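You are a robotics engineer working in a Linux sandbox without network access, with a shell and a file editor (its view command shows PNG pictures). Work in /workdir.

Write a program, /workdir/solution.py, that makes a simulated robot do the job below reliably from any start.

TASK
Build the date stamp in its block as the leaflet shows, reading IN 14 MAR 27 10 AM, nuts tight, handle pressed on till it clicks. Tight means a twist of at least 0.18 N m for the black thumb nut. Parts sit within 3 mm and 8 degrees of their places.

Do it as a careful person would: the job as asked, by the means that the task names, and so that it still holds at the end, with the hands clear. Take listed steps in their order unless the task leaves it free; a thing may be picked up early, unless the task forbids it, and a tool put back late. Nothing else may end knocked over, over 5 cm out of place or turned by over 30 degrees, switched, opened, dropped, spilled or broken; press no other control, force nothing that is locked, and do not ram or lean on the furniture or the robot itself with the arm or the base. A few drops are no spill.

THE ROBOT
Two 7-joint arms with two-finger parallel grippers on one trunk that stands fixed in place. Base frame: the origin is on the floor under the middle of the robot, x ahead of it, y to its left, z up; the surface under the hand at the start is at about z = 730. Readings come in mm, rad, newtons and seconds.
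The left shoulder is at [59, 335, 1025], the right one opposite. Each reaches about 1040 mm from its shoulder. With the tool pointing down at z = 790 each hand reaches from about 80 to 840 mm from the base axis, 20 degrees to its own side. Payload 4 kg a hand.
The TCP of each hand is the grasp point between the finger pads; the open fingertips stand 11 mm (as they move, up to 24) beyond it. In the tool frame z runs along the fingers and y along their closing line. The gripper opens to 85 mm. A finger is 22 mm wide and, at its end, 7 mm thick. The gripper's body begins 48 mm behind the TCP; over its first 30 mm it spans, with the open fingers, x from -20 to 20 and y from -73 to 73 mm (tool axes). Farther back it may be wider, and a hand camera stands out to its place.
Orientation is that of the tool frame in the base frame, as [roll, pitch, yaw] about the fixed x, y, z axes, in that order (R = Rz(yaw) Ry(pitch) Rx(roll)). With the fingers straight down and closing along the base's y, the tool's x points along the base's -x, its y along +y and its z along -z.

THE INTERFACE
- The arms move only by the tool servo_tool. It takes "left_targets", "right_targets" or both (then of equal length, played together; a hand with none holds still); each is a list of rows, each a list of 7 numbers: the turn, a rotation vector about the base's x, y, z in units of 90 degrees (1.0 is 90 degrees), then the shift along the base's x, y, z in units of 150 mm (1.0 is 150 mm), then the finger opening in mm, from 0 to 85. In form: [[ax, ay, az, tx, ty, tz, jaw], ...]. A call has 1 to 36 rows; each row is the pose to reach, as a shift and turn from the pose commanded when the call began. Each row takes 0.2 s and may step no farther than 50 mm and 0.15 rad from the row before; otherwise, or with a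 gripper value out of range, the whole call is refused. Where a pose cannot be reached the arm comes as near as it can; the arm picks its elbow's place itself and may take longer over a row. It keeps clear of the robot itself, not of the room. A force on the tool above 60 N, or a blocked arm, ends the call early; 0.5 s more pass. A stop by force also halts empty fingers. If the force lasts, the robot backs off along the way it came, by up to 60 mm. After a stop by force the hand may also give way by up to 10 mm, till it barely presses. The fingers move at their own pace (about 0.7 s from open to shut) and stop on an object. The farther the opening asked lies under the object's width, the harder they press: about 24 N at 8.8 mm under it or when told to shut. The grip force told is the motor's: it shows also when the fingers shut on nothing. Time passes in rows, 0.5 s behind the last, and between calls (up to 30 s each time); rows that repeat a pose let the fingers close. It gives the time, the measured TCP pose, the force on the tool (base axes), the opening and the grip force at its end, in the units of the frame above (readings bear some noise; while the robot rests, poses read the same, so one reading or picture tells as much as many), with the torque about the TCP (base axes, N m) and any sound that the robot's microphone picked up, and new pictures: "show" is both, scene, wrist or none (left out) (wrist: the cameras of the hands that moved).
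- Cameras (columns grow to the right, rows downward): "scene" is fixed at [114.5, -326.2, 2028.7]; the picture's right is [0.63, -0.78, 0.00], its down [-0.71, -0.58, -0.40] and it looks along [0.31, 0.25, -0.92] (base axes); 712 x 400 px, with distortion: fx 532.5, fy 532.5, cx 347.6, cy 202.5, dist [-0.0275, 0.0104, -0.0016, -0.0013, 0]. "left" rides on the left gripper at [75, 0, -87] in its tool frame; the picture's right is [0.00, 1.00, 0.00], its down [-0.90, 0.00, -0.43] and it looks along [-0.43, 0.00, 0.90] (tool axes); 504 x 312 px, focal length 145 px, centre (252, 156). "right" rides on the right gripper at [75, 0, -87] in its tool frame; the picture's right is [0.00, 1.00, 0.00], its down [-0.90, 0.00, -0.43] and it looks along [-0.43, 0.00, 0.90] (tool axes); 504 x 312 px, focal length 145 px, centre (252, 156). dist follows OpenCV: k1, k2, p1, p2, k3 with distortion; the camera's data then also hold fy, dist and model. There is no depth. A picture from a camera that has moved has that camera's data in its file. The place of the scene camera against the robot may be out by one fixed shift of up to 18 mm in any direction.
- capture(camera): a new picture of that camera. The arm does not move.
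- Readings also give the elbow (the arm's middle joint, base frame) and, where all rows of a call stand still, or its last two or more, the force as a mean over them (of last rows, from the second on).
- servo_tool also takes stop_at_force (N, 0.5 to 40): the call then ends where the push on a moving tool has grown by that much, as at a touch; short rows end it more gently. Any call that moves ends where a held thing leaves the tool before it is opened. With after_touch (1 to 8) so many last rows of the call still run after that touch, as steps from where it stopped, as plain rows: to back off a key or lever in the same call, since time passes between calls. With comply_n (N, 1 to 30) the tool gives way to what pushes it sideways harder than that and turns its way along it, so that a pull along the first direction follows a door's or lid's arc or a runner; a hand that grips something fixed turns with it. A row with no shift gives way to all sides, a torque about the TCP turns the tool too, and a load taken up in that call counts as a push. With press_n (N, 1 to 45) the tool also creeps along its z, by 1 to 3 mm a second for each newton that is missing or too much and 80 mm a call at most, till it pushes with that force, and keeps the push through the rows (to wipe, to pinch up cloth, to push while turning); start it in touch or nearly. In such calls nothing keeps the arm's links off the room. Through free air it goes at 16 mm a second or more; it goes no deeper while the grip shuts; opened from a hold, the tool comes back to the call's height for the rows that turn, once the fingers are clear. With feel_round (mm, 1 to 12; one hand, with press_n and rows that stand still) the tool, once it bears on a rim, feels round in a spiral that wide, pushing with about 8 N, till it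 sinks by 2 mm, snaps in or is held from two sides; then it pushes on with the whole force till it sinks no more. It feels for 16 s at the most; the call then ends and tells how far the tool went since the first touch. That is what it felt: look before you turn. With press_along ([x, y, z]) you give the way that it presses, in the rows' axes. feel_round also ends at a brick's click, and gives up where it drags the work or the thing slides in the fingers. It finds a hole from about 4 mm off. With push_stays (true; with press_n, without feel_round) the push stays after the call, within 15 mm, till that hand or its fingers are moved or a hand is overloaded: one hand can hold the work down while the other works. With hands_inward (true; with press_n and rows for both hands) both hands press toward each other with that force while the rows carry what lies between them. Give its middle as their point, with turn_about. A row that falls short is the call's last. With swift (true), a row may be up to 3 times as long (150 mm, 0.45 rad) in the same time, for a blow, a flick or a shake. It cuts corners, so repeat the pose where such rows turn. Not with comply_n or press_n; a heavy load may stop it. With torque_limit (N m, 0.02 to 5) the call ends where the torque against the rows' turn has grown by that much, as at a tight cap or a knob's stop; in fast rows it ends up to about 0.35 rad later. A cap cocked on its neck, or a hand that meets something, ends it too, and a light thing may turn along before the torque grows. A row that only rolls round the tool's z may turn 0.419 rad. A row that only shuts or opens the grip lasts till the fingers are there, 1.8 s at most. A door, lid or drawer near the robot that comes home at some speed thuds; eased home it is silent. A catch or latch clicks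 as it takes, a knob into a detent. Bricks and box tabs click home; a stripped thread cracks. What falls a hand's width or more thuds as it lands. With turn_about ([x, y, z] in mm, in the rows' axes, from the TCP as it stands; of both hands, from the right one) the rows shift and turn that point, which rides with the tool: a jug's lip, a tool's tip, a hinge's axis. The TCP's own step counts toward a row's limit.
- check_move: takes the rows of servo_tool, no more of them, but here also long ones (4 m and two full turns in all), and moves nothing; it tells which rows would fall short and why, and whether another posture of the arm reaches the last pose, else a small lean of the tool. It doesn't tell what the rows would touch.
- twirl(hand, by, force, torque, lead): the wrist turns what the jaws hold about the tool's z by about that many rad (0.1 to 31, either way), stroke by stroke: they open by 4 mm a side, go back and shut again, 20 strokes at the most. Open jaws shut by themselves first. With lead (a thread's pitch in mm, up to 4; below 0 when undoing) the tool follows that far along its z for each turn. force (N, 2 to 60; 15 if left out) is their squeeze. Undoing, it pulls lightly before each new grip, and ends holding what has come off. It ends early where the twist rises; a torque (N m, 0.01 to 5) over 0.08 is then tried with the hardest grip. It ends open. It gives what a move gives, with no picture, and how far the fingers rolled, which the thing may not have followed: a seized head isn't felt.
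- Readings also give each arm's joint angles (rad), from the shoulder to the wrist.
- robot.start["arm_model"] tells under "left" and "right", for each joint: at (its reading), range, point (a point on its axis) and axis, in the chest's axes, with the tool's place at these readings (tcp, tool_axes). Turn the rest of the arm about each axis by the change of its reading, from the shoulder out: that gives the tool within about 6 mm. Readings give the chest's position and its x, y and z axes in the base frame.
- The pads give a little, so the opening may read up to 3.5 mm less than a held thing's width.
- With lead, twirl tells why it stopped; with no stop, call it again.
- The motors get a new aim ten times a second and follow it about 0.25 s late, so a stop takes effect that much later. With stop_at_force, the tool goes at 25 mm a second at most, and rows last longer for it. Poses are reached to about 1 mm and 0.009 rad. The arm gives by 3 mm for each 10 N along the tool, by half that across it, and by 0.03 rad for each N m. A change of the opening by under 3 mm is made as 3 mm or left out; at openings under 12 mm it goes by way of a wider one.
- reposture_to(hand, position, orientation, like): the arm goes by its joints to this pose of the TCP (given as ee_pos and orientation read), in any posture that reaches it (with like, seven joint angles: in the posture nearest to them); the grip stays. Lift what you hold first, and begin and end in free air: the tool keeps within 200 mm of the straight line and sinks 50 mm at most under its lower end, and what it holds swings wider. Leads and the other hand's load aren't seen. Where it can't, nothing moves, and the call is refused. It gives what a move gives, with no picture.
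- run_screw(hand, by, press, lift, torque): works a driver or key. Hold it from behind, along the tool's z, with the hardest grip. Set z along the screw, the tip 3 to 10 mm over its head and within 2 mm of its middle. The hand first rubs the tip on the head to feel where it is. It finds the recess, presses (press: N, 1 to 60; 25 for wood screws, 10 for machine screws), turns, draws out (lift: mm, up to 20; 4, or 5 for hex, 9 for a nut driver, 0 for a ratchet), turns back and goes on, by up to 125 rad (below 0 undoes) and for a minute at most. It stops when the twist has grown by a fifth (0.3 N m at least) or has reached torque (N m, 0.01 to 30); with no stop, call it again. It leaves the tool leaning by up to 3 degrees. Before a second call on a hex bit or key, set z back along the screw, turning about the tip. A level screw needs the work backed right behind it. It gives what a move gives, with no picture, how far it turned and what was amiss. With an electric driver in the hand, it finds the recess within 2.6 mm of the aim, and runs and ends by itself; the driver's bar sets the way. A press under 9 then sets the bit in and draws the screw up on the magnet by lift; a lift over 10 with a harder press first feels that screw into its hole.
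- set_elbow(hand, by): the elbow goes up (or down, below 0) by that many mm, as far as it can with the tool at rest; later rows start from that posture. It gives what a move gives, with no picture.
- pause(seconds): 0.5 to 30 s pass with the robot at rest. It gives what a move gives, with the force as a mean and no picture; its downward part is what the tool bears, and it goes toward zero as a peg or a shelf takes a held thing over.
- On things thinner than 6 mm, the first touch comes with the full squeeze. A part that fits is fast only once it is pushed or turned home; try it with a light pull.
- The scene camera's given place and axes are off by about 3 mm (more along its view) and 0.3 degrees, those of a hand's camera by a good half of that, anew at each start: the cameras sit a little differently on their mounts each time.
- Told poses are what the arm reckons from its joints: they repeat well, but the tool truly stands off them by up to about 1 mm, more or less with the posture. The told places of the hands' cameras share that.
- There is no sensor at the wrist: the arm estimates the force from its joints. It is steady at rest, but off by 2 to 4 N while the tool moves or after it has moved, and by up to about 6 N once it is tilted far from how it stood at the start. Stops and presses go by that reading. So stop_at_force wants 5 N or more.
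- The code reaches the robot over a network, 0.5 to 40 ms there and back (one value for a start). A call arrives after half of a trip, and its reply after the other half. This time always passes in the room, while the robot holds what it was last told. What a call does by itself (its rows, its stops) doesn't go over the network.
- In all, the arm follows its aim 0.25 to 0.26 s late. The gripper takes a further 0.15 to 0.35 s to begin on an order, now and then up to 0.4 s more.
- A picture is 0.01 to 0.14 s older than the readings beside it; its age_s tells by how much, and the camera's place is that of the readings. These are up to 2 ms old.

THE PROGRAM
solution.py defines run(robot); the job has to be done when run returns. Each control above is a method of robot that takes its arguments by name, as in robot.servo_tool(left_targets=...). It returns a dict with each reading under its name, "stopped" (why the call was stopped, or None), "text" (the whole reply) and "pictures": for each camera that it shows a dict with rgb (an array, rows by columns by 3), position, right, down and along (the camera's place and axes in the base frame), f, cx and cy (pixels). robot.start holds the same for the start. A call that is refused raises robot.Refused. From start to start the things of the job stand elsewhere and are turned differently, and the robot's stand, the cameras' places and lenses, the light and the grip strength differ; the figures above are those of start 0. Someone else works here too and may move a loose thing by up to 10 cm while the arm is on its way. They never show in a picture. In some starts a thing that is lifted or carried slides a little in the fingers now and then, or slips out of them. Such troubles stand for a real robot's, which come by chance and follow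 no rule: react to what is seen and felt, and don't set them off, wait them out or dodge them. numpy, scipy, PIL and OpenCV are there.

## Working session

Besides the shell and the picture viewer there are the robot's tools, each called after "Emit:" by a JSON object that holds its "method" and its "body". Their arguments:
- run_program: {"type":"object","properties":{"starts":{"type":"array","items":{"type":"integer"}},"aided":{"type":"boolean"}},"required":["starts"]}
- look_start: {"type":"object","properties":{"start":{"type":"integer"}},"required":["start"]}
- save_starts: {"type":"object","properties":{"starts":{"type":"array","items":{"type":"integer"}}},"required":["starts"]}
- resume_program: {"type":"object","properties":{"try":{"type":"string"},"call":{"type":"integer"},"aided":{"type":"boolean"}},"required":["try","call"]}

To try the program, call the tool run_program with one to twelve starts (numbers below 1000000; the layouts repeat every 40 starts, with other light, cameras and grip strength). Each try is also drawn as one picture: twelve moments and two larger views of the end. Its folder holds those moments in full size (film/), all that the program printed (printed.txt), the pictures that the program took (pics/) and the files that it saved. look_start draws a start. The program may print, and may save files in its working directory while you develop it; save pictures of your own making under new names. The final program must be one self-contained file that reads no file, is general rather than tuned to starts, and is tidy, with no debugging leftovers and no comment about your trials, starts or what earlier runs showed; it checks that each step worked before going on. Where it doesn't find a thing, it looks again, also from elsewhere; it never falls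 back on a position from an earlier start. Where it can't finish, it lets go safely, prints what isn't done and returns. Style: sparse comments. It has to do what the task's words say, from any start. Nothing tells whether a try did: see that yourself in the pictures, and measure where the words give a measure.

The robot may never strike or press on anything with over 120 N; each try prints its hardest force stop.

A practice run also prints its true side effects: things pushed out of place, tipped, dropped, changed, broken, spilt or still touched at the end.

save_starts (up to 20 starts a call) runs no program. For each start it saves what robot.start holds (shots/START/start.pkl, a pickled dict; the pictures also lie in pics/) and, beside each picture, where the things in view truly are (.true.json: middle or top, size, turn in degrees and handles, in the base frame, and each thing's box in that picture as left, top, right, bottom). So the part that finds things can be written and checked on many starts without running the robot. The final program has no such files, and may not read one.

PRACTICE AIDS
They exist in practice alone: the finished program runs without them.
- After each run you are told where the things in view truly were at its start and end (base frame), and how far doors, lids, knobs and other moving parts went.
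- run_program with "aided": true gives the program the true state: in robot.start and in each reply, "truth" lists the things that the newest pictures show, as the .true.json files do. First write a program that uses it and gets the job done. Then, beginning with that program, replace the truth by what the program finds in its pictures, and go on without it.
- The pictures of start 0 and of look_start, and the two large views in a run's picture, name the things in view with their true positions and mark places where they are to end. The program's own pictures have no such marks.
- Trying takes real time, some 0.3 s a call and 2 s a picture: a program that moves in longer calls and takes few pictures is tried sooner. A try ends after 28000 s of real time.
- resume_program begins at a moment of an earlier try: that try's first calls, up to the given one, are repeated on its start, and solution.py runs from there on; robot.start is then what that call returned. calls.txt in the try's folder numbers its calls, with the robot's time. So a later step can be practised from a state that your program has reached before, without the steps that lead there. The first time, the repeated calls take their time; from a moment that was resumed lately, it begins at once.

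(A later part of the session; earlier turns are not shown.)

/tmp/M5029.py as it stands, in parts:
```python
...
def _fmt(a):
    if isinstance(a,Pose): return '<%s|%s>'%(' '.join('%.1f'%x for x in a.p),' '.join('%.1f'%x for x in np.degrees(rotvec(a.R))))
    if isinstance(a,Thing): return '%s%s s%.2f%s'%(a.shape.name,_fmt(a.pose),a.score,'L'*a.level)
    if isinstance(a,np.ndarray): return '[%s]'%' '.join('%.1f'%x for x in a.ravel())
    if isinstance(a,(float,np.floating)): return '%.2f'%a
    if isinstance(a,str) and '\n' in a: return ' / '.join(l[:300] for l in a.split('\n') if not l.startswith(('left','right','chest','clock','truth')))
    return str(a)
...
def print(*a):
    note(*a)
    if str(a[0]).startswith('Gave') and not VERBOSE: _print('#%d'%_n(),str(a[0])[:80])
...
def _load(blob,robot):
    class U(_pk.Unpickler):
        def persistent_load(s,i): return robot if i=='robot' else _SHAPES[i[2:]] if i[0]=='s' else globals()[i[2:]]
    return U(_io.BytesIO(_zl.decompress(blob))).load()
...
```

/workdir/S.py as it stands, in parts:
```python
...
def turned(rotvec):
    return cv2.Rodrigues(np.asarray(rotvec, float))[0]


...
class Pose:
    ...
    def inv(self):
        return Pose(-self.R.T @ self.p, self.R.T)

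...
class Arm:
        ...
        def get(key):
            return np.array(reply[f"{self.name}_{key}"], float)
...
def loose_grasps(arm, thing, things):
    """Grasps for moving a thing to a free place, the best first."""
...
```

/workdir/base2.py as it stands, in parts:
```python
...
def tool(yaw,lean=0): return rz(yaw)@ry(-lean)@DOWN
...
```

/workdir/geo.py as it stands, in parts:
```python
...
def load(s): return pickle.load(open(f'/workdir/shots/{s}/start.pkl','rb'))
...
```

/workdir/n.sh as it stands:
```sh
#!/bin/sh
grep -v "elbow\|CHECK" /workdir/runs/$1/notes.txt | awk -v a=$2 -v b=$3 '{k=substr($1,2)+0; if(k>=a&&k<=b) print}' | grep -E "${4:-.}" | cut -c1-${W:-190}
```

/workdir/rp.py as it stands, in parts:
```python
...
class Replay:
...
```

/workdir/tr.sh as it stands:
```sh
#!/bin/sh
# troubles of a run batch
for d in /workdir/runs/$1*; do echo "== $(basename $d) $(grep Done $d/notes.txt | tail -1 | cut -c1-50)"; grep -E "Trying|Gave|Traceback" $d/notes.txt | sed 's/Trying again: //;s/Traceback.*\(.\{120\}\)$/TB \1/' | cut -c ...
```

Emit:
{"method": "run_program", "body": {"starts": [36,38,39,21,23,24,13,8,0,9], "aided": true}}

```text
start 36: the program ran to its end; ended at 1390 s after 674 calls; force stops 0; side effects: none; picture: runs/029_start36/film.png
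truly, at the start (base frame, mm): setting block middle [626.0, -201.0, 740.0], turned -99.0 degrees; stamp head middle [612.0, -420.0, 771.0], turned -90.0 degrees; red type slug middle [608.0, -31.0, 753.0], turned -98.0 degrees; white type slug middle [656.0, -78.0, 738.0], turned 120.0 degrees; yellow type slug middle [580.0, -84.0, 740.0], turned -147.0 degrees; blue type slug middle [548.0, 70.0, 753.0], turned 82.0 degrees; green type slug middle [636.0, -63.0, 745.0], turned 88.0 degrees; orange type slug middle [671.0, 14.0, 753.0], turned 16.0 degrees; clamp bar middle [508.0, -383.0, 748.0], turned -3.0 degrees; black thumb nut middle [546.0, -490.0, 744.0], turned 106.0 degrees; black thumb nut middle [656.0, -519.0, 744.0], turned -108.0 degrees; stamp handle middle [692.0, -419.0, 753.0], turned 25.0 degrees; orange type slug middle [575.0, 40.0, 753.0], turned -90.0 degrees; yellow type slug middle [575.0, 112.0, 753.0], turned -90.0 degrees; type case middle [607.0, 40.0, 739.0], turned -90.0 degrees; white type slug middle [639.0, 76.0, 753.0], turned -90.0 degrees
truly, at the end (base frame, mm): setting block middle [626.0, -201.0, 740.0], turned -99.0 degrees; stamp head middle [625.0, -201.0, 769.0], turned -99.0 degrees; yellow type slug middle [627.0, -193.0, 759.0], turned -99.0 degrees; blue type slug middle [624.0, -212.0, 759.0], turned -99.0 degrees; green type slug middle [621.0, -228.0, 759.0], turned -99.0 degrees; orange type slug middle [619.0, -244.0, 759.0], turned -99.0 degrees; clamp bar middle [625.0, -201.0, 784.0], turned 81.0 degrees; black thumb nut middle [635.0, -141.0, 788.0], turned -59.0 degrees; black thumb nut middle [616.0, -261.0, 788.0], turned 51.0 degrees; stamp handle middle [625.0, -201.0, 816.0], turned -90.0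 degrees; yellow t-shirt middle [580.0, 444.0, 762.0], its own corners (two of the hem, then the upper outer ends) [[501.0, 440.0, 731.0], [573.0, 449.0, 731.0], [629.0, 346.0, 731.0], [525.0, 521.0, 731.0]], the middle of its top edge [664.0, 422.0, 735.0], 21% lying open; stamp board middle [607.0, -420.0, 738.0], turned -90.0 degrees
last: #673 Done: the handle. retries 0

start 38: the program ran to its end; ended at 1691 s after 807 calls; force stops 0; side effects: none; picture: runs/029_start38/film.png
truly, at the start (base frame, mm): setting block middle [663.0, -183.0, 740.0], turned 39.0 degrees; stamp head middle [712.0, -420.0, 771.0], turned -90.0 degrees; red type slug middle [712.0, 139.0, 753.0], turned -28.0 degrees; white type slug middle [611.0, 1.0, 738.0], turned -84.0 degrees; yellow type slug middle [712.0, -54.0, 753.0], turned 43.0 degrees; blue type slug middle [699.0, 74.0, 753.0], turned 160.0 degrees; green type slug middle [747.0, 177.0, 738.0], turned -174.0 degrees; orange type slug middle [792.0, -55.0, 737.0], turned 59.0 degrees; clamp bar middle [810.0, -484.0, 751.0], turned -52.0 degrees; black thumb nut middle [623.0, -464.0, 744.0], turned -161.0 degrees; black thumb nut middle [744.0, -321.0, 744.0], turned 2.0 degrees; stamp handle middle [657.0, -535.0, 751.0], turned -105.0 degrees; yellow type slug middle [675.0, 112.0, 753.0], turned -90.0 degrees; orange type slug middle [675.0, 40.0, 753.0], turned -90.0 degrees; type case middle [707.0, 40.0, 739.0], turned -90.0 degrees; white type slug middle [739.0, 76.0, 753.0], turned -90.0 degrees
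truly, at the end (base frame, mm): setting block middle [596.0, -177.0, 740.0], turned 40.0 degrees; stamp head middle [596.0, -177.0, 769.0], turned 40.0 degrees; blue type slug middle [604.0, -170.0, 759.0], turned 41.0 degrees; green type slug middle [617.0, -159.0, 759.0], turned 40.0 degrees; orange type slug middle [629.0, -149.0, 759.0], turned 40.0 degrees; clamp bar middle [595.0, -178.0, 784.0], turned 41.0 degrees; black thumb nut middle [642.0, -138.0, 788.0], turned -139.0 degrees; black thumb nut middle [549.0, -217.0, 788.0], turned -10.0 degrees; stamp handle middle [595.0, -178.0, 817.0], turned 20.0 degrees; yellow t-shirt middle [680.0, 445.0, 762.0], its own corners (two of the hem, then the upper outer ends) [[601.0, 440.0, 731.0], [673.0, 449.0, 731.0], [729.0, 346.0, 731.0], [625.0, 521.0, 731.0]], the middle of its top edge [763.0, 422.0, 735.0], 21% lying open; stamp board middle [707.0, -420.0, 738.0], turned -90.0 degrees
last: #805 Done: the handle. retries 0

start 39: the program ran to its end; ended at 1134 s after 559 calls; force stops 0; side effects: none; picture: runs/029_start39/film.png
truly, at the start (base frame, mm): setting block middle [717.0, -190.0, 740.0], turned -90.0 degrees; stamp head middle [667.0, -366.0, 763.0], turned -106.0 degrees; red type slug middle [707.0, -2.0, 753.0], turned -1.0 degrees; white type slug middle [771.0, -19.0, 753.0], turned -12.0 degrees; yellow type slug middle [615.0, 10.0, 740.0], turned -51.0 degrees; blue type slug middle [758.0, -79.0, 738.0], turned 141.0 degrees; green type slug middle [721.0, -76.0, 738.0], turned 18.0 degrees; orange type slug middle [603.0, 58.0, 737.0], turned -25.0 degrees; clamp bar middle [766.0, -383.0, 756.0], turned -89.0 degrees; black thumb nut middle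 [605.0, -341.0, 744.0], turned -9.0 degrees; black thumb nut middle [604.0, -429.0, 744.0], turned 148.0 degrees; stamp handle middle [700.0, -504.0, 754.0], turned 174.0 degrees; orange type slug middle [675.0, 40.0, 753.0], turned -90.0 degrees; yellow type slug middle [675.0, 112.0, 753.0], turned -90.0 degrees; stamp board middle [697.0, -423.0, 738.0], turned -86.0 degrees; type case middle [707.0, 40.0, 739.0], turned -90.0 degrees
truly, at the end (base frame, mm): setting block middle [717.0, -190.0, 740.0], turned -90.0 degrees; stamp head middle [717.0, -190.0, 769.0], turned -90.0 degrees; red type slug middle [716.0, -145.0, 759.0], turned -90.0 degrees; white type slug middle [717.0, -161.0, 759.0], turned -90.0 degrees; yellow type slug middle [717.0, -182.0, 759.0], turned -90.0 degrees; blue type slug middle [758.0, -79.0, 738.0], turned 141.0 degrees; green type slug middle [721.0, -76.0, 738.0], turned 18.0 degrees; orange type slug middle [603.0, 58.0, 737.0], turned -25.0 degrees; clamp bar middle [766.0, -383.0, 756.0], turned -89.0 degrees; black thumb nut middle [605.0, -341.0, 744.0], turned -9.0 degrees; black thumb nut middle [604.0, -429.0, 744.0], turned 148.0 degrees; stamp handle middle [700.0, -498.0, 753.0], turned 99.0 degrees; green type slug middle [739.0, 4.0, 753.0], turned -90.0 degrees; orange type slug middle [675.0, 40.0, 753.0], turned -90.0 degrees; type case middle [707.0, 40.0, 739.0], turned -90.0 degrees; white type slug middle [739.0, 76.0, 753.0], turned -90.0 degrees
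#559 CRASH e RuntimeError('step takes too long')
                                    ^^^^^^^^^^^^^^^^^^^^^^^^^^^^^^^^^^^^^^^^^
RuntimeError: step takes too long

last: #298 Done: the slug MAR. retries 2

start 21: the program ran to its end; ended at 1706 s after 840 calls; force stops 0; side effects: none; picture: runs/029_start21/film.png
truly, at the start (base frame, mm): setting block middle [633.0, -178.0, 740.0], turned -104.0 degrees; stamp head middle [625.0, -450.0, 763.0], turned -85.0 degrees; red type slug middle [651.0, 149.0, 745.0], turned -92.0 degrees; white type slug middle [656.0, -30.0, 753.0], turned -3.0 degrees; yellow type slug middle [683.0, 172.0, 738.0], turned 22.0 degrees; blue type slug middle [748.0, 99.0, 737.0], turned 86.0 degrees; green type slug middle [657.0, 91.0, 753.0], turned -146.0 degrees; orange type slug middle [560.0, -29.0, 738.0], turned -76.0 degrees; clamp bar middle [704.0, -529.0, 748.0], turned 86.0 degrees; black thumb nut middle [670.0, -323.0, 744.0], turned 176.0 degrees; black thumb nut middle [680.0, -520.0, 744.0], turned -162.0 degrees; stamp handle middle [495.0, -487.0, 745.0], turned -30.0 degrees; yellow type slug middle [625.0, 112.0, 753.0], turned -90.0 degrees; orange type slug middle [625.0, 40.0, 753.0], turned -90.0 degrees; white type slug middle [689.0, 76.0, 753.0], turned -90.0 degrees; type case middle [657.0, 40.0, 739.0], turned -90.0 degrees
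truly, at the end (base frame, mm): setting block middle [633.0, -178.0, 740.0], turned -104.0 degrees; stamp head middle [633.0, -177.0, 769.0], turned -104.0 degrees; green type slug middle [626.0, -204.0, 759.0], turned -104.0 degrees; orange type slug middle [622.0, -220.0, 759.0], turned -104.0 degrees; clamp bar middle [633.0, -178.0, 784.0], turned -104.0 degrees; black thumb nut middle [648.0, -118.0, 788.0], turned 47.0 degrees; black thumb nut middle [618.0, -236.0, 788.0], turned 31.0 degrees; stamp handle middle [633.0, -178.0, 817.0], turned -117.0 degrees; yellow t-shirt middle [630.0, 445.0, 762.0], its own corners (two of the hem, then the upper outer ends) [[551.0, 440.0, 731.0], [623.0, 449.0, 731.0], [679.0, 346.0, 731.0], [575.0, 521.0, 731.0]], the middle of its top edge [713.0, 422.0, 735.0], 21% lying open; stamp board middle [657.0, -425.0, 738.0], turned -83.0 degrees
last: #839 Done: the handle. retries 1

start 23: the program ran to its end; ended at 1555 s after 714 calls; force stops 0; side effects: none; picture: runs/029_start23/film.png
truly, at the start (base frame, mm): setting block middle [607.0, -42.0, 740.0], turned 1.0 degrees; stamp head middle [622.0, -317.0, 771.0], turned -98.0 degrees; red type slug middle [607.0, 171.0, 753.0], turned 46.0 degrees; white type slug middle [545.0, 228.0, 753.0], turned 163.0 degrees; yellow type slug middle [639.0, 140.0, 753.0], turned -90.0 degrees; blue type slug middle [528.0, 108.0, 738.0], turned 156.0 degrees; green type slug middle [656.0, 271.0, 738.0], turned 1.0 degrees; orange type slug middle [639.0, 68.0, 753.0], turned -90.0 degrees; clamp bar middle [681.0, -326.0, 756.0], turned -98.0 degrees; black thumb nut middle [518.0, -215.0, 736.0], turned 149.0 degrees; black thumb nut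 middle [567.0, -430.0, 736.0], turned 44.0 degrees; stamp handle middle [530.0, -351.0, 754.0], turned 48.0 degrees; yellow type slug middle [575.0, 212.0, 753.0], turned -90.0 degrees; orange type slug middle [575.0, 140.0, 753.0], turned -90.0 degrees; white type slug middle [639.0, 176.0, 753.0], turned -90.0 degrees; type case middle [607.0, 140.0, 739.0], turned -90.0 degrees
truly, at the end (base frame, mm): setting block middle [607.0, -42.0, 740.0], turned 1.0 degrees; stamp head middle [607.0, -42.0, 769.0], turned 2.0 degrees; red type slug middle [563.0, -44.0, 759.0], turned 2.0 degrees; white type slug middle [579.0, -43.0, 759.0], turned 1.0 degrees; yellow type slug middle [599.0, -43.0, 759.0], turned 2.0 degrees; blue type slug middle [619.0, -42.0, 759.0], turned 1.0 degrees; green type slug middle [635.0, -41.0, 759.0], turned 2.0 degrees; orange type slug middle [651.0, -41.0, 759.0], turned 1.0 degrees; clamp bar middle [608.0, -43.0, 784.0], turned -179.0 degrees; black thumb nut middle [546.0, -44.0, 788.0], turned 107.0 degrees; black thumb nut middle [668.0, -41.0, 788.0], turned -13.0 degrees; stamp handle middle [608.0, -43.0, 817.0], turned -91.0 degrees; yellow t-shirt middle [580.0, 545.0, 762.0], its own corners (two of the hem, then the upper outer ends) [[501.0, 540.0, 731.0], [573.0, 549.0, 731.0], [629.0, 446.0, 731.0], [525.0, 621.0, 731.0]], the middle of its top edge [663.0, 522.0, 735.0], 21% lying open; stamp board middle [617.0, -316.0, 738.0], turned -98.0 degrees; yellow type slug middle [574.0, 212.0, 753.0], turned -90.0 degrees; orange type slug middle [574.0, 140.0, 753.0], turned -90.0 degrees
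last: #713 Done: the handle. retries 0

start 24: the program ran to its end; ended at 1750 s after 861 calls; force stops 0; side effects: none; picture: runs/029_start24/film.png
truly, at the start (base frame, mm): setting block middle [616.0, -27.0, 740.0], turned -153.0 degrees; stamp head middle [612.0, -270.0, 771.0], turned -90.0 degrees; red type slug middle [543.0, 213.0, 753.0], turned 52.0 degrees; white type slug middle [607.0, 202.0, 753.0], turned -68.0 degrees; yellow type slug middle [549.0, 148.0, 753.0], turned 65.0 degrees; blue type slug middle [662.0, 300.0, 745.0], turned 106.0 degrees; green type slug middle [670.0, 217.0, 753.0], turned 40.0 degrees; orange type slug middle [702.0, 254.0, 737.0], turned -167.0 degrees; clamp bar middle [672.0, -270.0, 756.0], turned -90.0 degrees; black thumb nut middle [505.0, -203.0, 740.0], turned -140.0 degrees; black thumb nut middle [683.0, -368.0, 744.0], turned -84.0 degrees; stamp handle middle [614.0, -412.0, 745.0], turned -98.0 degrees; stamp board middle [607.0, -270.0, 738.0], turned -90.0 degrees; yellow type slug middle [575.0, 262.0, 753.0], turned -90.0 degrees; orange type slug middle [575.0, 190.0, 753.0], turned -90.0 degrees; white type slug middle [639.0, 226.0, 753.0], turned -90.0 degrees
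truly, at the end (base frame, mm): setting block middle [616.0, -27.0, 740.0], turned -153.0 degrees; stamp head middle [616.0, -27.0, 769.0], turned -154.0 degrees; red type slug middle [656.0, -8.0, 759.0], turned -154.0 degrees; white type slug middle [641.0, -14.0, 759.0], turned -154.0 degrees; yellow type slug middle [623.0, -24.0, 759.0], turned -154.0 degrees; blue type slug middle [605.0, -33.0, 759.0], turned -154.0 degrees; green type slug middle [591.0, -39.0, 759.0], turned -154.0 degrees; orange type slug middle [576.0, -46.0, 759.0], turned -154.0 degrees; clamp bar middle [616.0, -26.0, 784.0], turned 26.0 degrees; black thumb nut middle [561.0, -54.0, 788.0], turned -13.0 degrees; black thumb nut middle [671.0, 0.0, 788.0], turned 120.0 degrees; stamp handle middle [616.0, -26.0, 817.0], turned 34.0 degrees; yellow t-shirt middle [580.0, 595.0, 762.0], its own corners (two of the hem, then the upper outer ends) [[501.0, 590.0, 731.0], [573.0, 599.0, 731.0], [629.0, 496.0, 731.0], [525.0, 671.0, 731.0]], the middle of its top edge [663.0, 572.0, 735.0], 21% lying open; yellow type slug middle [575.0, 262.0, 753.0], turned -90.0 degrees; stamp board middle [607.0, -270.0, 738.0], turned -90.0 degrees; orange type slug middle [575.0, 190.0, 753.0], turned -90.0 degrees
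last: #860 Done: the handle. retries 3

start 13: the program ran to its end; ended at 2027 s after 1023 calls; force stops 0; side effects: none; picture: runs/029_start13/film.png
truly, at the start (base frame, mm): setting block middle [625.0, 30.0, 740.0], turned 165.0 degrees; stamp head middle [553.0, -141.0, 763.0], turned 163.0 degrees; red type slug middle [637.0, 114.0, 736.0], turned 125.0 degrees; white type slug middle [730.0, 107.0, 738.0], turned 8.0 degrees; yellow type slug middle [582.0, 124.0, 738.0], turned 130.0 degrees; blue type slug middle [736.0, 365.0, 738.0], turned 166.0 degrees; green type slug middle [658.0, 331.0, 753.0], turned 101.0 degrees; orange type slug middle [562.0, 218.0, 738.0], turned -91.0 degrees; clamp bar middle [708.0, -220.0, 756.0], turned -89.0 degrees; black thumb nut middle [718.0, -319.0, 744.0], turned -4.0 degrees; black thumb nut middle [560.0, -329.0, 741.0], turned -63.0 degrees; stamp handle middle [649.0, -237.0, 754.0], turned -168.0 degrees; orange type slug middle [625.0, 240.0, 753.0], turned -90.0 degrees; yellow type slug middle [625.0, 312.0, 753.0], turned -90.0 degrees; green type slug middle [689.0, 204.0, 753.0], turned -90.0 degrees; type case middle [657.0, 240.0, 739.0], turned -90.0 degrees
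truly, at the end (base frame, mm): setting block middle [615.0, 30.0, 740.0], turned 166.0 degrees; stamp head middle [615.0, 30.0, 769.0], turned 165.0 degrees; red type slug middle [658.0, 19.0, 759.0], turned 166.0 degrees; white type slug middle [643.0, 22.0, 759.0], turned 166.0 degrees; yellow type slug middle [623.0, 27.0, 759.0], turned 165.0 degrees; blue type slug middle [604.0, 32.0, 759.0], turned 165.0 degrees; green type slug middle [589.0, 36.0, 759.0], turned 165.0 degrees; orange type slug middle [573.0, 40.0, 759.0], turned 165.0 degrees; clamp bar middle [615.0, 30.0, 784.0], turned -15.0 degrees; yellow t-shirt middle [630.0, 645.0, 762.0], its own corners (two of the hem, then the upper outer ends) [[551.0, 640.0, 731.0], [623.0, 649.0, 731.0], [679.0, 546.0, 731.0], [575.0, 721.0, 731.0]], the middle of its top edge [713.0, 622.0, 735.0], 21% lying open; yellow type slug middle [625.0, 312.0, 753.0], turned -90.0 degrees; type case middle [657.0, 240.0, 739.0], turned -90.0 degrees; stamp board middle [643.0, -221.0, 738.0], turned -89.0 degrees
last: #1022 Done: the handle. retries 3

start 8: the program ran to its end; ended at 1645 s after 776 calls; force stops 0; side effects: none; picture: runs/029_start8/film.png
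truly, at the start (base frame, mm): setting block middle [630.0, -64.0, 740.0], turned 179.0 degrees; stamp head middle [702.0, -358.0, 763.0], turned 165.0 degrees; red type slug middle [707.0, 163.0, 738.0], turned 85.0 degrees; white type slug middle [544.0, 288.0, 753.0], turned -138.0 degrees; yellow type slug middle [683.0, 59.0, 738.0], turned 32.0 degrees; blue type slug middle [544.0, 170.0, 753.0], turned 20.0 degrees; green type slug middle [546.0, 205.0, 753.0], turned -13.0 degrees; orange type slug middle [639.0, 118.0, 753.0], turned -90.0 degrees; clamp bar middle [539.0, -234.0, 748.0], turned -97.0 degrees; black thumb nut middle [509.0, -261.0, 744.0], turned -80.0 degrees; black thumb nut middle [673.0, -159.0, 740.0], turned 33.0 degrees; stamp handle middle [568.0, -355.0, 753.0], turned 138.0 degrees; yellow type slug middle [575.0, 262.0, 753.0], turned -90.0 degrees; orange type slug middle [575.0, 190.0, 753.0], turned -90.0 degrees; white type slug middle [639.0, 226.0, 753.0], turned -90.0 degrees; type case middle [607.0, 190.0, 739.0], turned -90.0 degrees
truly, at the end (base frame, mm): setting block middle [630.0, -64.0, 740.0], turned 179.0 degrees; stamp head middle [630.0, -64.0, 769.0], turned 179.0 degrees; red type slug middle [675.0, -65.0, 759.0], turned 179.0 degrees; white type slug middle [658.0, -65.0, 759.0], turned 179.0 degrees; yellow type slug middle [638.0, -64.0, 759.0], turned 179.0 degrees; blue type slug middle [618.0, -65.0, 759.0], turned 179.0 degrees; green type slug middle [602.0, -64.0, 759.0], turned 179.0 degrees; orange type slug middle [586.0, -64.0, 759.0], turned 179.0 degrees; clamp bar middle [630.0, -64.0, 784.0], turned -1.0 degrees; black thumb nut middle [569.0, -63.0, 788.0], turned 24.0 degrees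; black thumb nut middle [691.0, -65.0, 788.0], turned -171.0 degrees; stamp handle middle [630.0, -64.0, 817.0], turned 116.0 degrees; yellow t-shirt middle [580.0, 594.0, 762.0], its own corners (two of the hem, then the upper outer ends) [[501.0, 590.0, 731.0], [573.0, 599.0, 731.0], [629.0, 496.0, 731.0], [525.0, 671.0, 731.0]], the middle of its top edge [664.0, 572.0, 735.0], 21% lying open; yellow type slug middle [575.0, 262.0, 753.0], turned -90.0 degrees; stamp board middle [600.0, -276.0, 738.0], turned -83.0 degrees; orange type slug middle [575.0, 190.0, 753.0], turned -90.0 degrees
last: #775 Done: the handle. retries 2

start 0: the program ran to its end; ended at 1977 s after 1023 calls; force stops 0; side effects: none; picture: runs/029_start0/film.png
truly, at the start (base frame, mm): setting block middle [584.0, -51.0, 740.0], turned -82.0 degrees; stamp head middle [597.0, -292.0, 771.0], turned -67.0 degrees; red type slug middle [587.0, 320.0, 736.0], turned -154.0 degrees; yellow type slug middle [508.0, 245.0, 740.0], turned -63.0 degrees; blue type slug middle [504.0, 172.0, 738.0], turned -99.0 degrees; green type slug middle [545.0, 287.0, 753.0], turned -39.0 degrees; orange type slug middle [605.0, 165.0, 753.0], turned -18.0 degrees; clamp bar middle [652.0, -268.0, 756.0], turned -67.0 degrees; black thumb nut middle [517.0, -283.0, 744.0], turned 43.0 degrees; black thumb nut middle [687.0, -376.0, 736.0], turned 95.0 degrees; stamp handle middle [516.0, -385.0, 751.0], turned -157.0 degrees; yellow type slug middle [575.0, 262.0, 753.0], turned -90.0 degrees; orange type slug middle [575.0, 190.0, 753.0], turned -90.0 degrees; white type slug middle [639.0, 226.0, 753.0], turned -90.0 degrees; type case middle [607.0, 190.0, 739.0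], turned -90.0 degrees; green type slug middle [639.0, 154.0, 753.0], turned -90.0 degrees
truly, at the end (base frame, mm): setting block middle [584.0, -51.0, 740.0], turned -82.0 degrees; stamp head middle [584.0, -50.0, 769.0], turned -82.0 degrees; red type slug middle [578.0, -6.0, 759.0], turned -82.0 degrees; orange type slug middle [591.0, -93.0, 759.0], turned -82.0 degrees; clamp bar middle [584.0, -51.0, 784.0], turned 98.0 degrees; black thumb nut middle [576.0, 10.0, 788.0], turned -74.0 degrees; black thumb nut middle [593.0, -111.0, 788.0], turned -27.0 degrees; stamp handle middle [584.0, -51.0, 817.0], turned -152.0 degrees; yellow t-shirt middle [580.0, 594.0, 762.0], its own corners (two of the hem, then the upper outer ends) [[501.0, 590.0, 731.0], [573.0, 599.0, 731.0], [629.0, 496.0, 731.0], [525.0, 671.0, 731.0]], the middle of its top edge [664.0, 572.0, 735.0], 21% lying open; yellow type slug middle [575.0, 262.0, 753.0], turned -90.0 degrees; stamp board middle [592.0, -294.0, 738.0], turned -67.0 degrees; orange type slug middle [575.0, 190.0, 753.0], turned -90.0 degrees; white type slug middle [639.0, 226.0, 753.0], turned -90.0 degrees; type case middle [607.0, 190.0, 739.0], turned -90.0 degrees
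last: #1022 Done: the handle. retries 5

start 9: the program ran to its end; ended at 1762 s after 855 calls; force stops 0; side effects: none; picture: runs/029_start9/film.png
truly, at the start (base frame, mm): setting block middle [662.0, -72.0, 740.0], turned 36.0 degrees; stamp head middle [702.0, -277.0, 770.0], turned 89.0 degrees; red type slug middle [714.0, 262.0, 736.0], turned -155.0 degrees; white type slug middle [801.0, 77.0, 738.0], turned 76.0 degrees; yellow type slug middle [609.0, 174.0, 738.0], turned 91.0 degrees; blue type slug middle [777.0, 249.0, 745.0], turned 135.0 degrees; green type slug middle [610.0, 64.0, 736.0], turned 73.0 degrees; orange type slug middle [704.0, 136.0, 753.0], turned 1.0 degrees; clamp bar middle [769.0, -334.0, 756.0], turned -95.0 degrees; black thumb nut middle [712.0, -403.0, 744.0], turned 155.0 degrees; black thumb nut middle [633.0, -324.0, 744.0], turned 14.0 degrees; stamp handle middle [615.0, -409.0, 753.0], turned -154.0 degrees; yellow t-shirt middle [680.0, 545.0, 762.0], its own corners (two of the hem, then the upper outer ends) [[601.0, 540.0, 731.0], [673.0, 549.0, 731.0], [729.0, 446.0, 731.0], [625.0, 621.0, 731.0]], the middle of its top edge [763.0, 522.0, 735.0], 21% lying open; stamp board middle [704.0, -328.0, 738.0], turned -95.0 degrees
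truly, at the end (base frame, mm): setting block middle [650.0, -73.0, 740.0], turned 35.0 degrees; stamp head middle [650.0, -73.0, 769.0], turned 35.0 degrees; clamp bar middle [650.0, -74.0, 784.0], turned -145.0 degrees; black thumb nut middle [701.0, -38.0, 788.0], turned 79.0 degrees; black thumb nut middle [600.0, -108.0, 788.0], turned 37.0 degrees; stamp handle middle [650.0, -73.0, 817.0], turned -94.0 degrees; yellow t-shirt middle [680.0, 545.0, 762.0], its own corners (two of the hem, then the upper outer ends) [[601.0, 540.0, 731.0], [673.0, 549.0, 731.0], [729.0, 446.0, 731.0], [625.0, 621.0, 731.0]], the middle of its top edge [763.0, 522.0, 735.0], 21% lying open; stamp board middle [704.0, -328.0, 738.0], turned -95.0 degrees
last: #853 Done: the handle. retries 0
```

```bash
cd /workdir && ./tr.sh 029 8; W=200 ./n.sh 029_start39 296 600 | head -50
```

```text
== 029_start0 #1022 Done: the handle.
#133 the red slug slipped out of the fingers.
#471 the blue slug slipped out of the fingers.
#635 the orange slug slipped out of the fingers.
#899 the handle slipped out of the fingers.
#950 the handle slipped out of the fingers.
== 029_start13 #1022 Done: the handle.
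#218 the white slug slipped out of the fingers.
#497 the green slug slipped out of the fingers.
#721 the nut slipped out of the fingers.
== 029_start21 #839 Done: the handle.
#729 the handle slipped out of the fingers.
== 029_start23 #713 Done: the handle.
== 029_start24 #860 Done: the handle.
#366 the green slug slipped out of the fingers.
#487 the orange slug slipped out of the fingers.
#541 the orange slug slipped out of the fingers.
== 029_start36 #673 Done: the handle.
== 029_start38 #805 Done: the handle.
== 029_start39 #298 Done: the slug MAR.
#412 the blue slug could not be taken.
#540 the blue slug could not be taken.
#559 TB /                                     ^^^^^^^^^^^^^^^^^^^^^^^^^^^^^^^^^^^^^^^^^ // RuntimeError: step takes too long // 
== 029_start8 #775 Done: the handle.
#195 the white slug slipped out of the fingers.
#710 the handle is not where it was seen.
== 029_start9 #853 Done: the handle.
#298 confirm yellow slug <0.5 -0.2 0.1|-0.8 -1.3 -0.3> 0.48 True 0.32 0.07
#298 head <0.1 -0.0 0.0|0.0 0.0 0.1> 0.78
#298 Done: the slug MAR.
#306 examined right blue slug<759.4 -78.6 736.5|-36.6 -105.1 105.1> s0.76L -> blue slug<758.1 -79.0 738.4|-36.6 -105.1 105.1> s0.78L
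#316 examined left blue slug<758.1 -79.0 738.4|-36.6 -105.1 105.1> s0.78L -> blue slug<758.1 -78.4 737.2|-36.7 -105.1 105.1> s0.71L
#328 examined right blue slug<758.1 -78.4 737.2|-36.7 -105.1 105.1> s0.71L -> blue slug<758.0 -79.0 738.3|-36.8 -105.0 105.0> s0.78L
#338 examined left blue slug<758.0 -79.0 738.3|-36.8 -105.0 105.0> s0.78L -> blue slug<758.1 -78.4 737.9|-39.2 -105.3 106.9> s0.78
#352 examined right blue slug<758.1 -78.4 737.9|-39.2 -105.3 106.9> s0.78 -> blue slug<758.0 -78.9 738.4|-36.4 -105.3 105.3> s0.77L
#362 examined left blue slug<758.0 -78.9 738.4|-36.4 -105.3 105.3> s0.77L -> blue slug<758.1 -78.5 737.6|-38.7 -105.6 106.6> s0.79
#376 examined right blue slug<758.1 -78.5 737.6|-38.7 -105.6 106.6> s0.79 -> blue slug<758.1 -79.0 738.6|-36.5 -105.2 105.2> s0.78L
#386 examined left blue slug<758.1 -79.0 738.6|-36.5 -105.2 105.2> s0.78L -> blue slug<758.2 -78.5 737.6|-39.0 -105.5 106.6> s0.79
#400 examined right blue slug<758.2 -78.5 737.6|-39.0 -105.5 106.6> s0.79 -> blue slug<758.1 -78.8 738.4|-36.2 -105.4 105.4> s0.79L
#412 examined left blue slug<758.1 -78.8 738.4|-36.2 -105.4 105.4> s0.79L -> blue slug<758.1 -78.4 737.9|-39.4 -105.8 106.8> s0.76
#412 Trying again: the blue slug could not be taken.
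#429 examined right blue slug<758.1 -78.4 737.9|-39.4 -105.8 106.8> s0.76 -> blue slug<758.0 -79.0 738.4|-36.3 -105.3 105.3> s0.78L
#439 examined left blue slug<758.0 -79.0 738.4|-36.3 -105.3 105.3> s0.78L -> blue slug<758.0 -78.6 737.4|-39.1 -104.4 107.0> s0.77
#454 examined right blue slug<758.0 -78.6 737.4|-39.1 -104.4 107.0> s0.77 -> blue slug<758.0 -78.9 738.5|-36.4 -105.3 105.3> s0.75L
#464 examined left blue slug<758.0 -78.9 738.5|-36.4 -105.3 105.3> s0.75L -> blue slug<757.9 -78.4 737.6|-37.0 -104.8 104.8> s0.69L
#478 examined right blue slug<757.9 -78.4 737.6|-37.0 -104.8 104.8> s0.69L -> blue slug<758.1 -79.0 738.4|-36.5 -105.2 105.2> s0.76L
#488 examined left blue slug<758.1 -79.0 738.4|-36.5 -105.2 105.2> s0.76L -> blue slug<758.2 -78.4 737.6|-39.1 -106.2 106.3> s0.75
#502 examined right blue slug<758.2 -78.4 737.6|-39.1 -106.2 106.3> s0.75 -> blue slug<758.2 -78.9 738.6|-36.3 -105.4 105.4> s0.76L
#514 examined left blue slug<758.2 -78.9 738.6|-36.3 -105.4 105.4> s0.76L -> blue slug<758.2 -78.3 737.9|-39.1 -106.8 106.3> s0.81
#526 examined right blue slug<758.2 -78.3 737.9|-39.1 -106.8 106.3> s0.81 -> blue slug<758.1 -79.1 738.2|-36.5 -105.2 105.2> s0.79L
#540 examined left blue slug<758.1 -79.1 738.2|-36.5 -105.2 105.2> s0.79L -> blue slug<758.2 -78.4 737.4|-38.6 -105.4 106.3> s0.75
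#540 Trying again: the blue slug could not be taken.
#552 examined right blue slug<758.2 -78.4 737.4|-38.6 -105.4 106.3> s0.75 -> blue slug<758.0 -78.9 738.4|-36.3 -105.4 105.4> s0.80L
```

View /workdir/runs/029_start13/film.png

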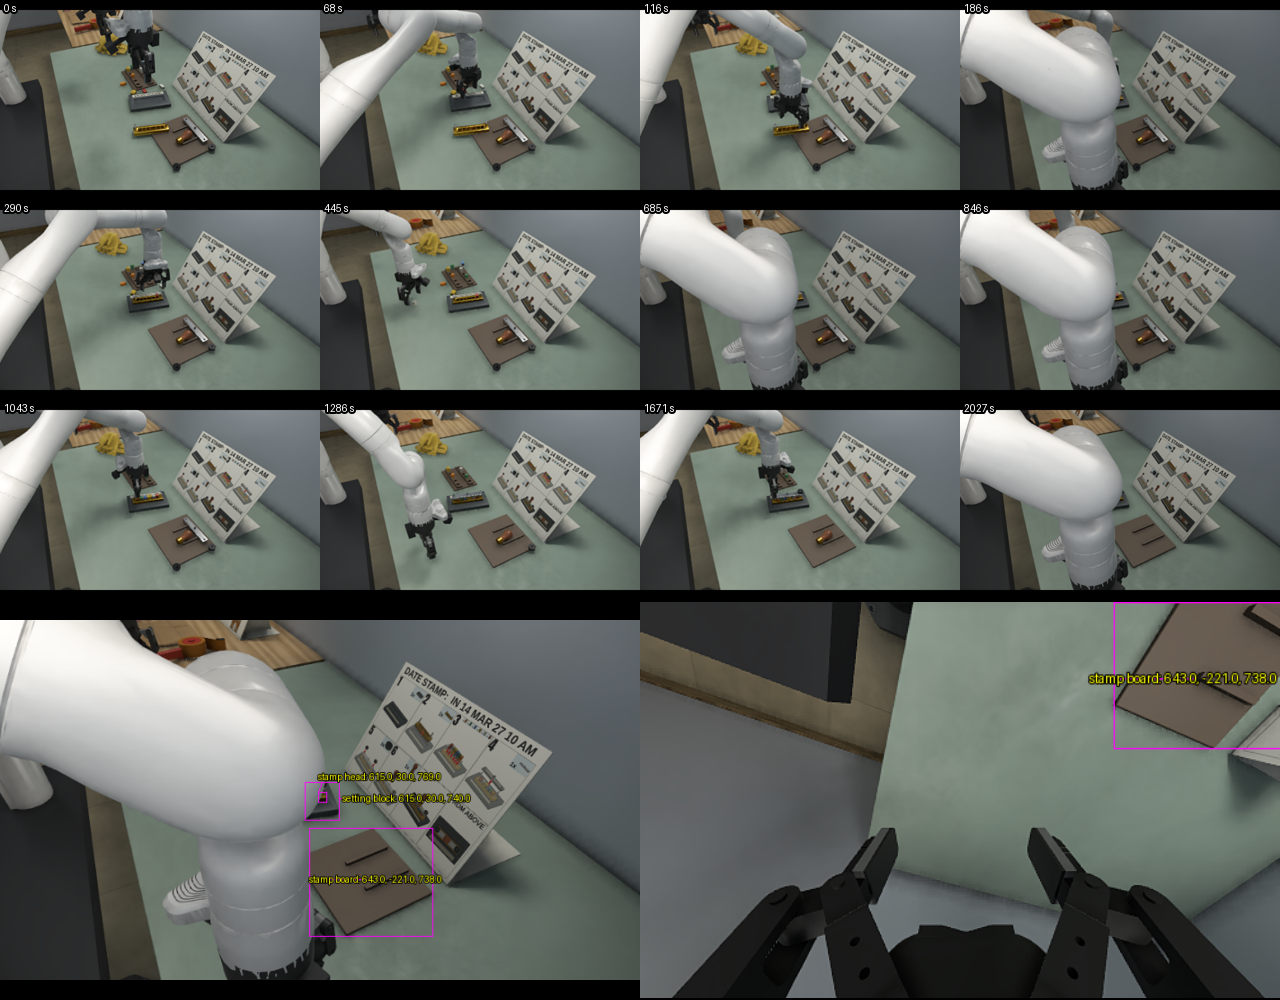

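```bash
cd /workdir && export OMP_NUM_THREADS=1; cat rp.py; cat > t_a.py <<'E'
import pickle
D=pickle.load(open('runs/029_start13/log.pkl','rb'))
for i,(n,k,q) in list(enumerate(D['log']))[::-1]:
    t=[(x['name'],x.get('middle')) for x in q.get('truth') or [] if 'nut' in x['name'] or 'handle' in x['name']]
    if t: print(i,t); break
E
python t_a.py; W=200 ./n.sh 029_start13 960 1030
```

```text
"""Offline replay. from rp import *; R=Replay('019_start3',call); R.go()"""
import pickle,glob,types,sys,os,numpy as np,cv2
from PIL import Image
np.set_printoptions(suppress=True,precision=2,linewidth=150)
def program(path=None):
    M=types.ModuleType('M');sys.modules['M']=M
    src=open(path).read() if path else ''.join(open(f).read() for f in sorted(glob.glob('/workdir/src/*.py')))+open('/workdir/dev.py').read()
    open('/tmp/M%d.py'%os.getpid(),'w').write(src)
    exec(compile(src,'/tmp/M%d.py'%os.getpid(),'exec'),M.__dict__);return M
class End(BaseException): pass
class Replay:
    class Refused(Exception): pass
    def __init__(s,run,call=0,own=False,stop=10**9,strict=True):
        s.dir=sorted(glob.glob('/workdir/runs/'+run+'*'))[0];s.D=D=pickle.load(open(s.dir+'/log.pkl','rb'))
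        s.M=M=program(s.dir+'/solution.py' if own else None);s.base=D['base'];s.stop=stop;s.strict=strict
        s.n=max([k for k in D['ck'] if k<=call] or [s.base]);s.start=D['start'];s._pics=None
        M.RESUME=(s.n,D['ck'][s.n],{});M.VERBOSE=True
    def pics(s):
        if s._pics is None:
            f=s.dir+'/picidx.pkl'
            if not os.path.exists(f): pickle.dump({s.M._key(np.array(Image.open(p))):p for p in glob.glob(s.dir+'/pics/*.png')},open(f,'wb'))
            s._pics=pickle.load(open(f,'rb'))
        return s._pics
    def entry(s,n):
        name,k,q=s.D['log'][n-1-s.base];q=dict(q);q['pictures']={c:{**p,'rgb':np.array(Image.open(s.pics()[p['rgb']]))[:,:,:3]} for c,p in q['pictures'].items()}
        return name,k,q
    def __getattr__(s,name):
        def f(**k):
            if s.n-s.base>=len(s.D['log']) or s.n>=s.stop: raise End('end of log')
            s.n+=1;n0,k0,q=s.entry(s.n)
            same=n0==name and k.keys()==k0.keys() and all(np.shape(k[a])==np.shape(k0[a]) and np.allclose(k[a],k0[a],atol=.02) for a in k if a.endswith('targets'))
            if not same and (s.strict or n0!=name or k.get('show')!=k0.get('show')): raise End('diverged at %d'%s.n)
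            return q
        return f
    def go(s):
        try: s.M._run(s.M._Rec(s))
        except End as e: print('--',e)
        return s.M.JOB
    def view(s,n,lens=True):
        name,k,q=s.entry(n);(h,p),=q['pictures'].items();M=s.M
        st=M._load(s.D['ck'][max(s.D['ck'])],None);a=st[h];a.read(q)
        v=M.View(p,a.pose,a.lens,a.width,a.table_tint);v.truth=q.get('truth');v.n=n;return v
    def piccalls(s,a,b): return [n for n in range(max(a,s.base+1),min(b,s.base+len(s.D['log']))+1) if s.D['log'][n-1-s.base][2]['pictures']]
def draw(v,things,scale=3,box=None,at=None):
    im=cv2.resize(v.rgb.clip(0,255).astype(np.uint8)[:,:,::-1],None,fx=scale,fy=scale,interpolation=cv2.INTER_CUBIC)
    for t in things:
        p=t.pose(t.shape.edges[:,:3]);e=t.shape.edges;eye=t.pose.inv()(v.camera.p)-e[:,:3];f=np.c_[(e[:,6:9]*eye).sum(1),(e[:,9:12]*eye).sum(1)]>0
        for u in v.project(p[(f[:,0]!=f[:,1])|(f.all(1)&(e[:,12]>0))]): cv2.circle(im,tuple(((u+.5)*scale).astype(int).tolist()),1,(255,0,255),-1)
    if box:
        u=(v.project(things[0].pose.p if at is None else np.array(at,float))*scale).astype(int)+box*scale;im=cv2.copyMakeBorder(im,*[box*scale]*4,0)
        u=np.clip(u,box*scale,np.array(im.shape[1::-1])-box*scale);im=im[u[1]-box*scale:u[1]+box*scale,u[0]-box*scale:u[0]+box*scale]
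    return im
def grid(ims,cols=4,f='/workdir/v/a.png'):
    ims=list(ims);ims+=[np.zeros_like(ims[0])]*(-len(ims)%cols if len(ims)>cols else 0)
    cv2.imwrite(f,np.vstack([np.hstack(ims[i:i+cols]) for i in range(0,len(ims),cols)]))
1022 [('black thumb nut', None), ('black thumb nut', None), ('stamp handle', None)]
#971 examined right handle<390.0 -160.0 746.9|-77.7 51.9 46.7> s1.00L -> handle<395.4 -161.1 746.5|-76.8 38.5 35.3> s0.73
#979 gripped right handle<-15.1 -0.0 18.6|132.7 50.6 73.8> s0.73 2.29 33.86 33.50 <0.9 -0.3 -0.8|-0.1 0.0 0.0> 
#997 examined right handle<390.0 -80.0 764.0|0.0 0.0 90.0> s1.00L -> handle<387.5 -76.3 764.4|-0.0 0.0 108.6> s0.60L
#1004 gripped right handle<-0.2 -0.0 33.5|-0.2 -179.8 0.0> s0.60L 0 33.87 33.50 <-0.3 -0.1 -0.6|0.0 0.2 -0.1> 
#1007 hover handle <-0.1 0.0 33.6|-0.2 -180.0 0.0> <-0.2 -0.0 33.5|-0.2 -179.8 0.0> 0.46 <1.1 0.2 -0.0|-0.0 -0.0 0.5> 0.43
#1013 lowered [0.2 0.2 -1.2] [-1.9 -1.3 1.0]
#1019 touch 3.94 [-2.5 -1.6 5.3] 
#1020 press [0.5 1.6 -3.2] [-8.1 -3.6 24.9] snap
#1022 Done: the handle.
```

View /workdir/runs/029_start39/film.png

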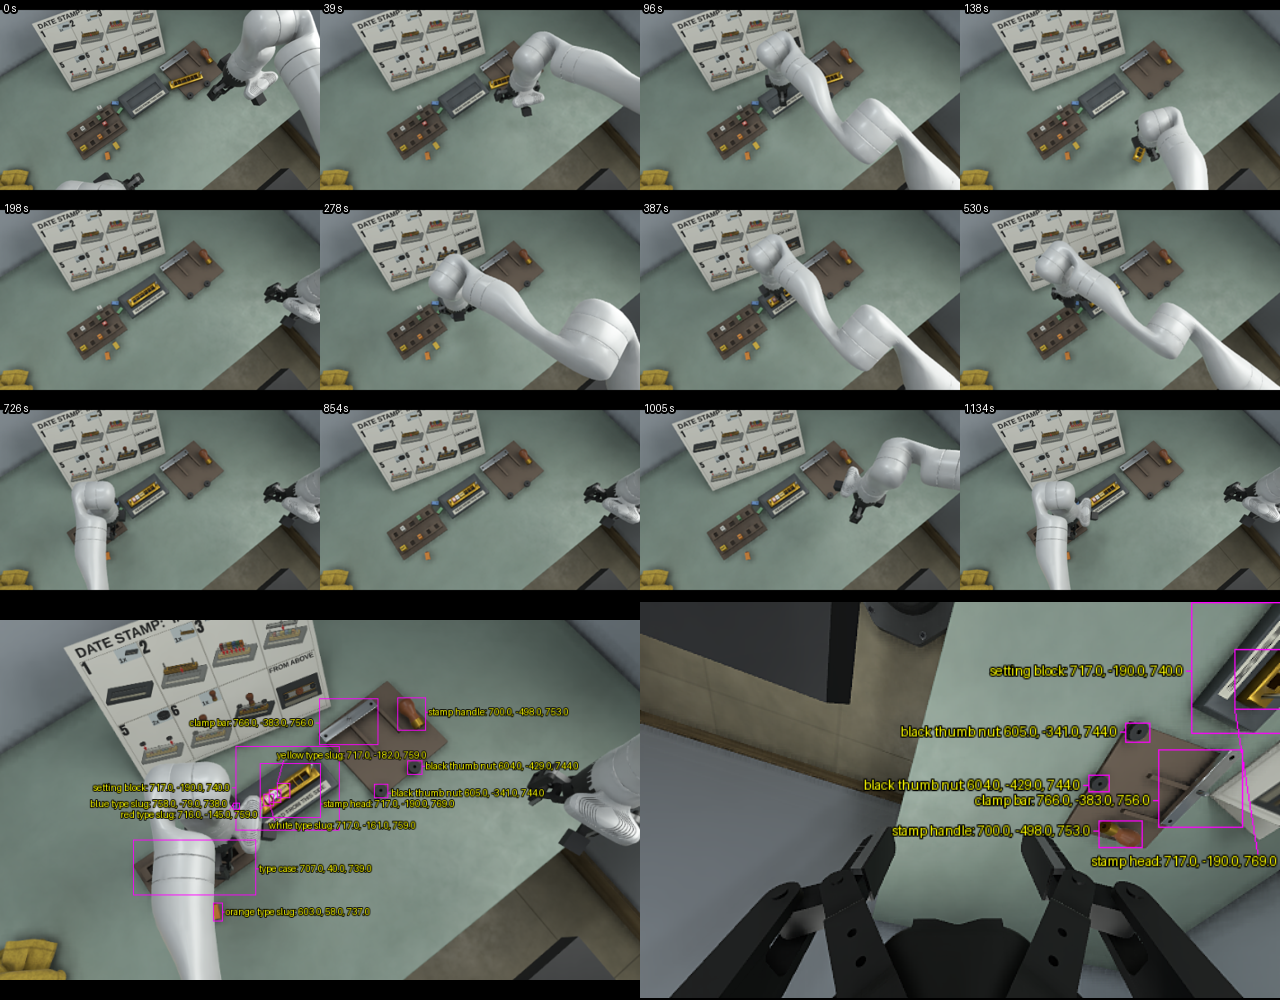

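```bash
cd /workdir && export OMP_NUM_THREADS=1; cat > t_a.py <<'E'
from rp import *
import time
R=Replay('029_start39',298);M=R.M
st=M._load(R.D['ck'][298],None)
things=st['things'];
for t in things: print(M._fmt(t))
b=[t for t in things if t.shape.colour=='blue'][0]
b.pose=M.Pose([758,-79,738],M.turned(np.radians([-36.5,-105.2,105.2])))
g=[t for t in things if t.shape.colour=='green' and t.pose.p[1]<-50][0]
h0=M.holds
def h1(th):
    o=h0(th);x,y,z=th.pose.R.T
    if th.shape.slug and abs(z[2])<.9: o+=[(th.pose([0,0,h]),l,10) for h in (11,16,-8,-13) for l in (x,y)]
    return o
for name,h in (('old',h0),('new',h1)):
  M.holds=h
  for an in('right','left'):
    for th in (b,g):
      for rem in (None,g if th is b else b):
        t0=time.time();gs=M.loose_grasps(st[an],th,[t for t in things if t is not rem]);print(name,an,th.shape.name,rem and 'without',len(gs),[(round(x.cost,1),M._fmt(th.pose.inv()(x.tool([0,0,19])))) for x in gs[:2]],round(time.time()-t0,1))
E
python t_a.py
```

```text
leaflet<854.0 -240.0 730.0|-23.1 28.3 -98.7> s1.00
type case<706.9 39.8 734.0|-0.0 0.0 -89.9> s0.58L
board<697.1 -423.1 734.0|-0.0 0.0 -86.4> s0.37L
clamp bar<766.2 -383.9 750.0|-0.0 0.0 91.3> s0.64L
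handle<699.3 -504.6 753.7|29.0 81.4 22.0> s0.80
nut<604.2 -429.0 744.0|0.0 0.0 13.3> s0.74L
nut<605.1 -341.2 744.0|-0.0 0.0 -13.2> s0.74L
white slug<739.3 76.2 752.3|-0.0 0.0 89.6> s0.79L
yellow slug<675.3 112.0 752.3|0.0 0.0 90.1> s0.78L
blue slug<759.4 -78.6 736.5|-36.6 -105.1 105.1> s0.76L
green slug<721.2 -76.1 737.0|-18.3 117.8 -117.8> s0.72L
green slug<738.7 4.2 752.3|0.0 -0.0 90.1> s0.64L
orange slug<603.2 57.6 736.9|-115.0 22.7 115.0> s0.68L
orange slug<675.1 39.8 752.7|0.0 -0.0 90.7> s0.61L
block<716.5 -190.6 740.0|-0.0 0.0 -90.1> s0.55L
head<716.6 -190.3 752.0|-0.0 0.0 -89.9> s1.00L
red slug<716.5 -145.4 759.0|-0.0 0.0 -89.9> s1.00L
white slug<716.5 -161.6 759.0|-0.0 0.0 -89.9> s1.00L
yellow slug<716.6 -181.7 759.0|-0.0 0.0 -89.9> s1.00L
old right blue slug None 0 [] 0.1
old right blue slug without 0 [] 0.1
old right green slug None 4 [(np.float64(23.7), '[-0.0 -7.4 -2.0]'), (np.float64(23.7), '[-0.0 -7.4 -2.0]')] 0.1
old right green slug without 6 [(np.float64(20.7), '[-0.0 -7.4 -2.0]'), (np.float64(20.7), '[-0.0 -7.4 -2.0]')] 0.1
old left blue slug None 0 [] 0.1
old left blue slug without 0 [] 0.0
old left green slug None 8 [(np.float64(29.9), '[-0.3 -8.5 -2.0]'), (np.float64(29.9), '[-0.3 -8.5 -2.0]')] 0.1
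old left green slug without 10 [(np.float64(26.9), '[-0.3 -8.5 -2.0]'), (np.float64(26.9), '[-0.3 -8.5 -2.0]')] 0.1
new right blue slug None 6 [(np.float64(19.4), '[0.0 -8.6 -8.0]'), (np.float64(26.1), '[0.0 -6.3 -8.0]')] 0.1
new right blue slug without 6 [(np.float64(19.4), '[0.0 -8.6 -8.0]'), (np.float64(26.1), '[0.0 -6.3 -8.0]')] 0.1
new right green slug None 10 [(np.float64(18.6), '[-0.0 -6.9 -8.0]'), (np.float64(23.7), '[-0.0 -7.4 -2.0]')] 0.1
new right green slug without 12 [(np.float64(18.6), '[-0.0 -6.9 -8.0]'), (np.float64(20.7), '[-0.0 -7.4 -2.0]')] 0.1
new left blue slug None 0 [] 0.1
new left blue slug without 0 [] 0.1
new left green slug None 8 [(np.float64(29.9), '[-0.3 -8.5 -2.0]'), (np.float64(29.9), '[-0.3 -8.5 -2.0]')] 0.1
new left green slug without 10 [(np.float64(26.9), '[-0.3 -8.5 -2.0]'), (np.float64(26.9), '[-0.3 -8.5 -2.0]')] 0.1
```

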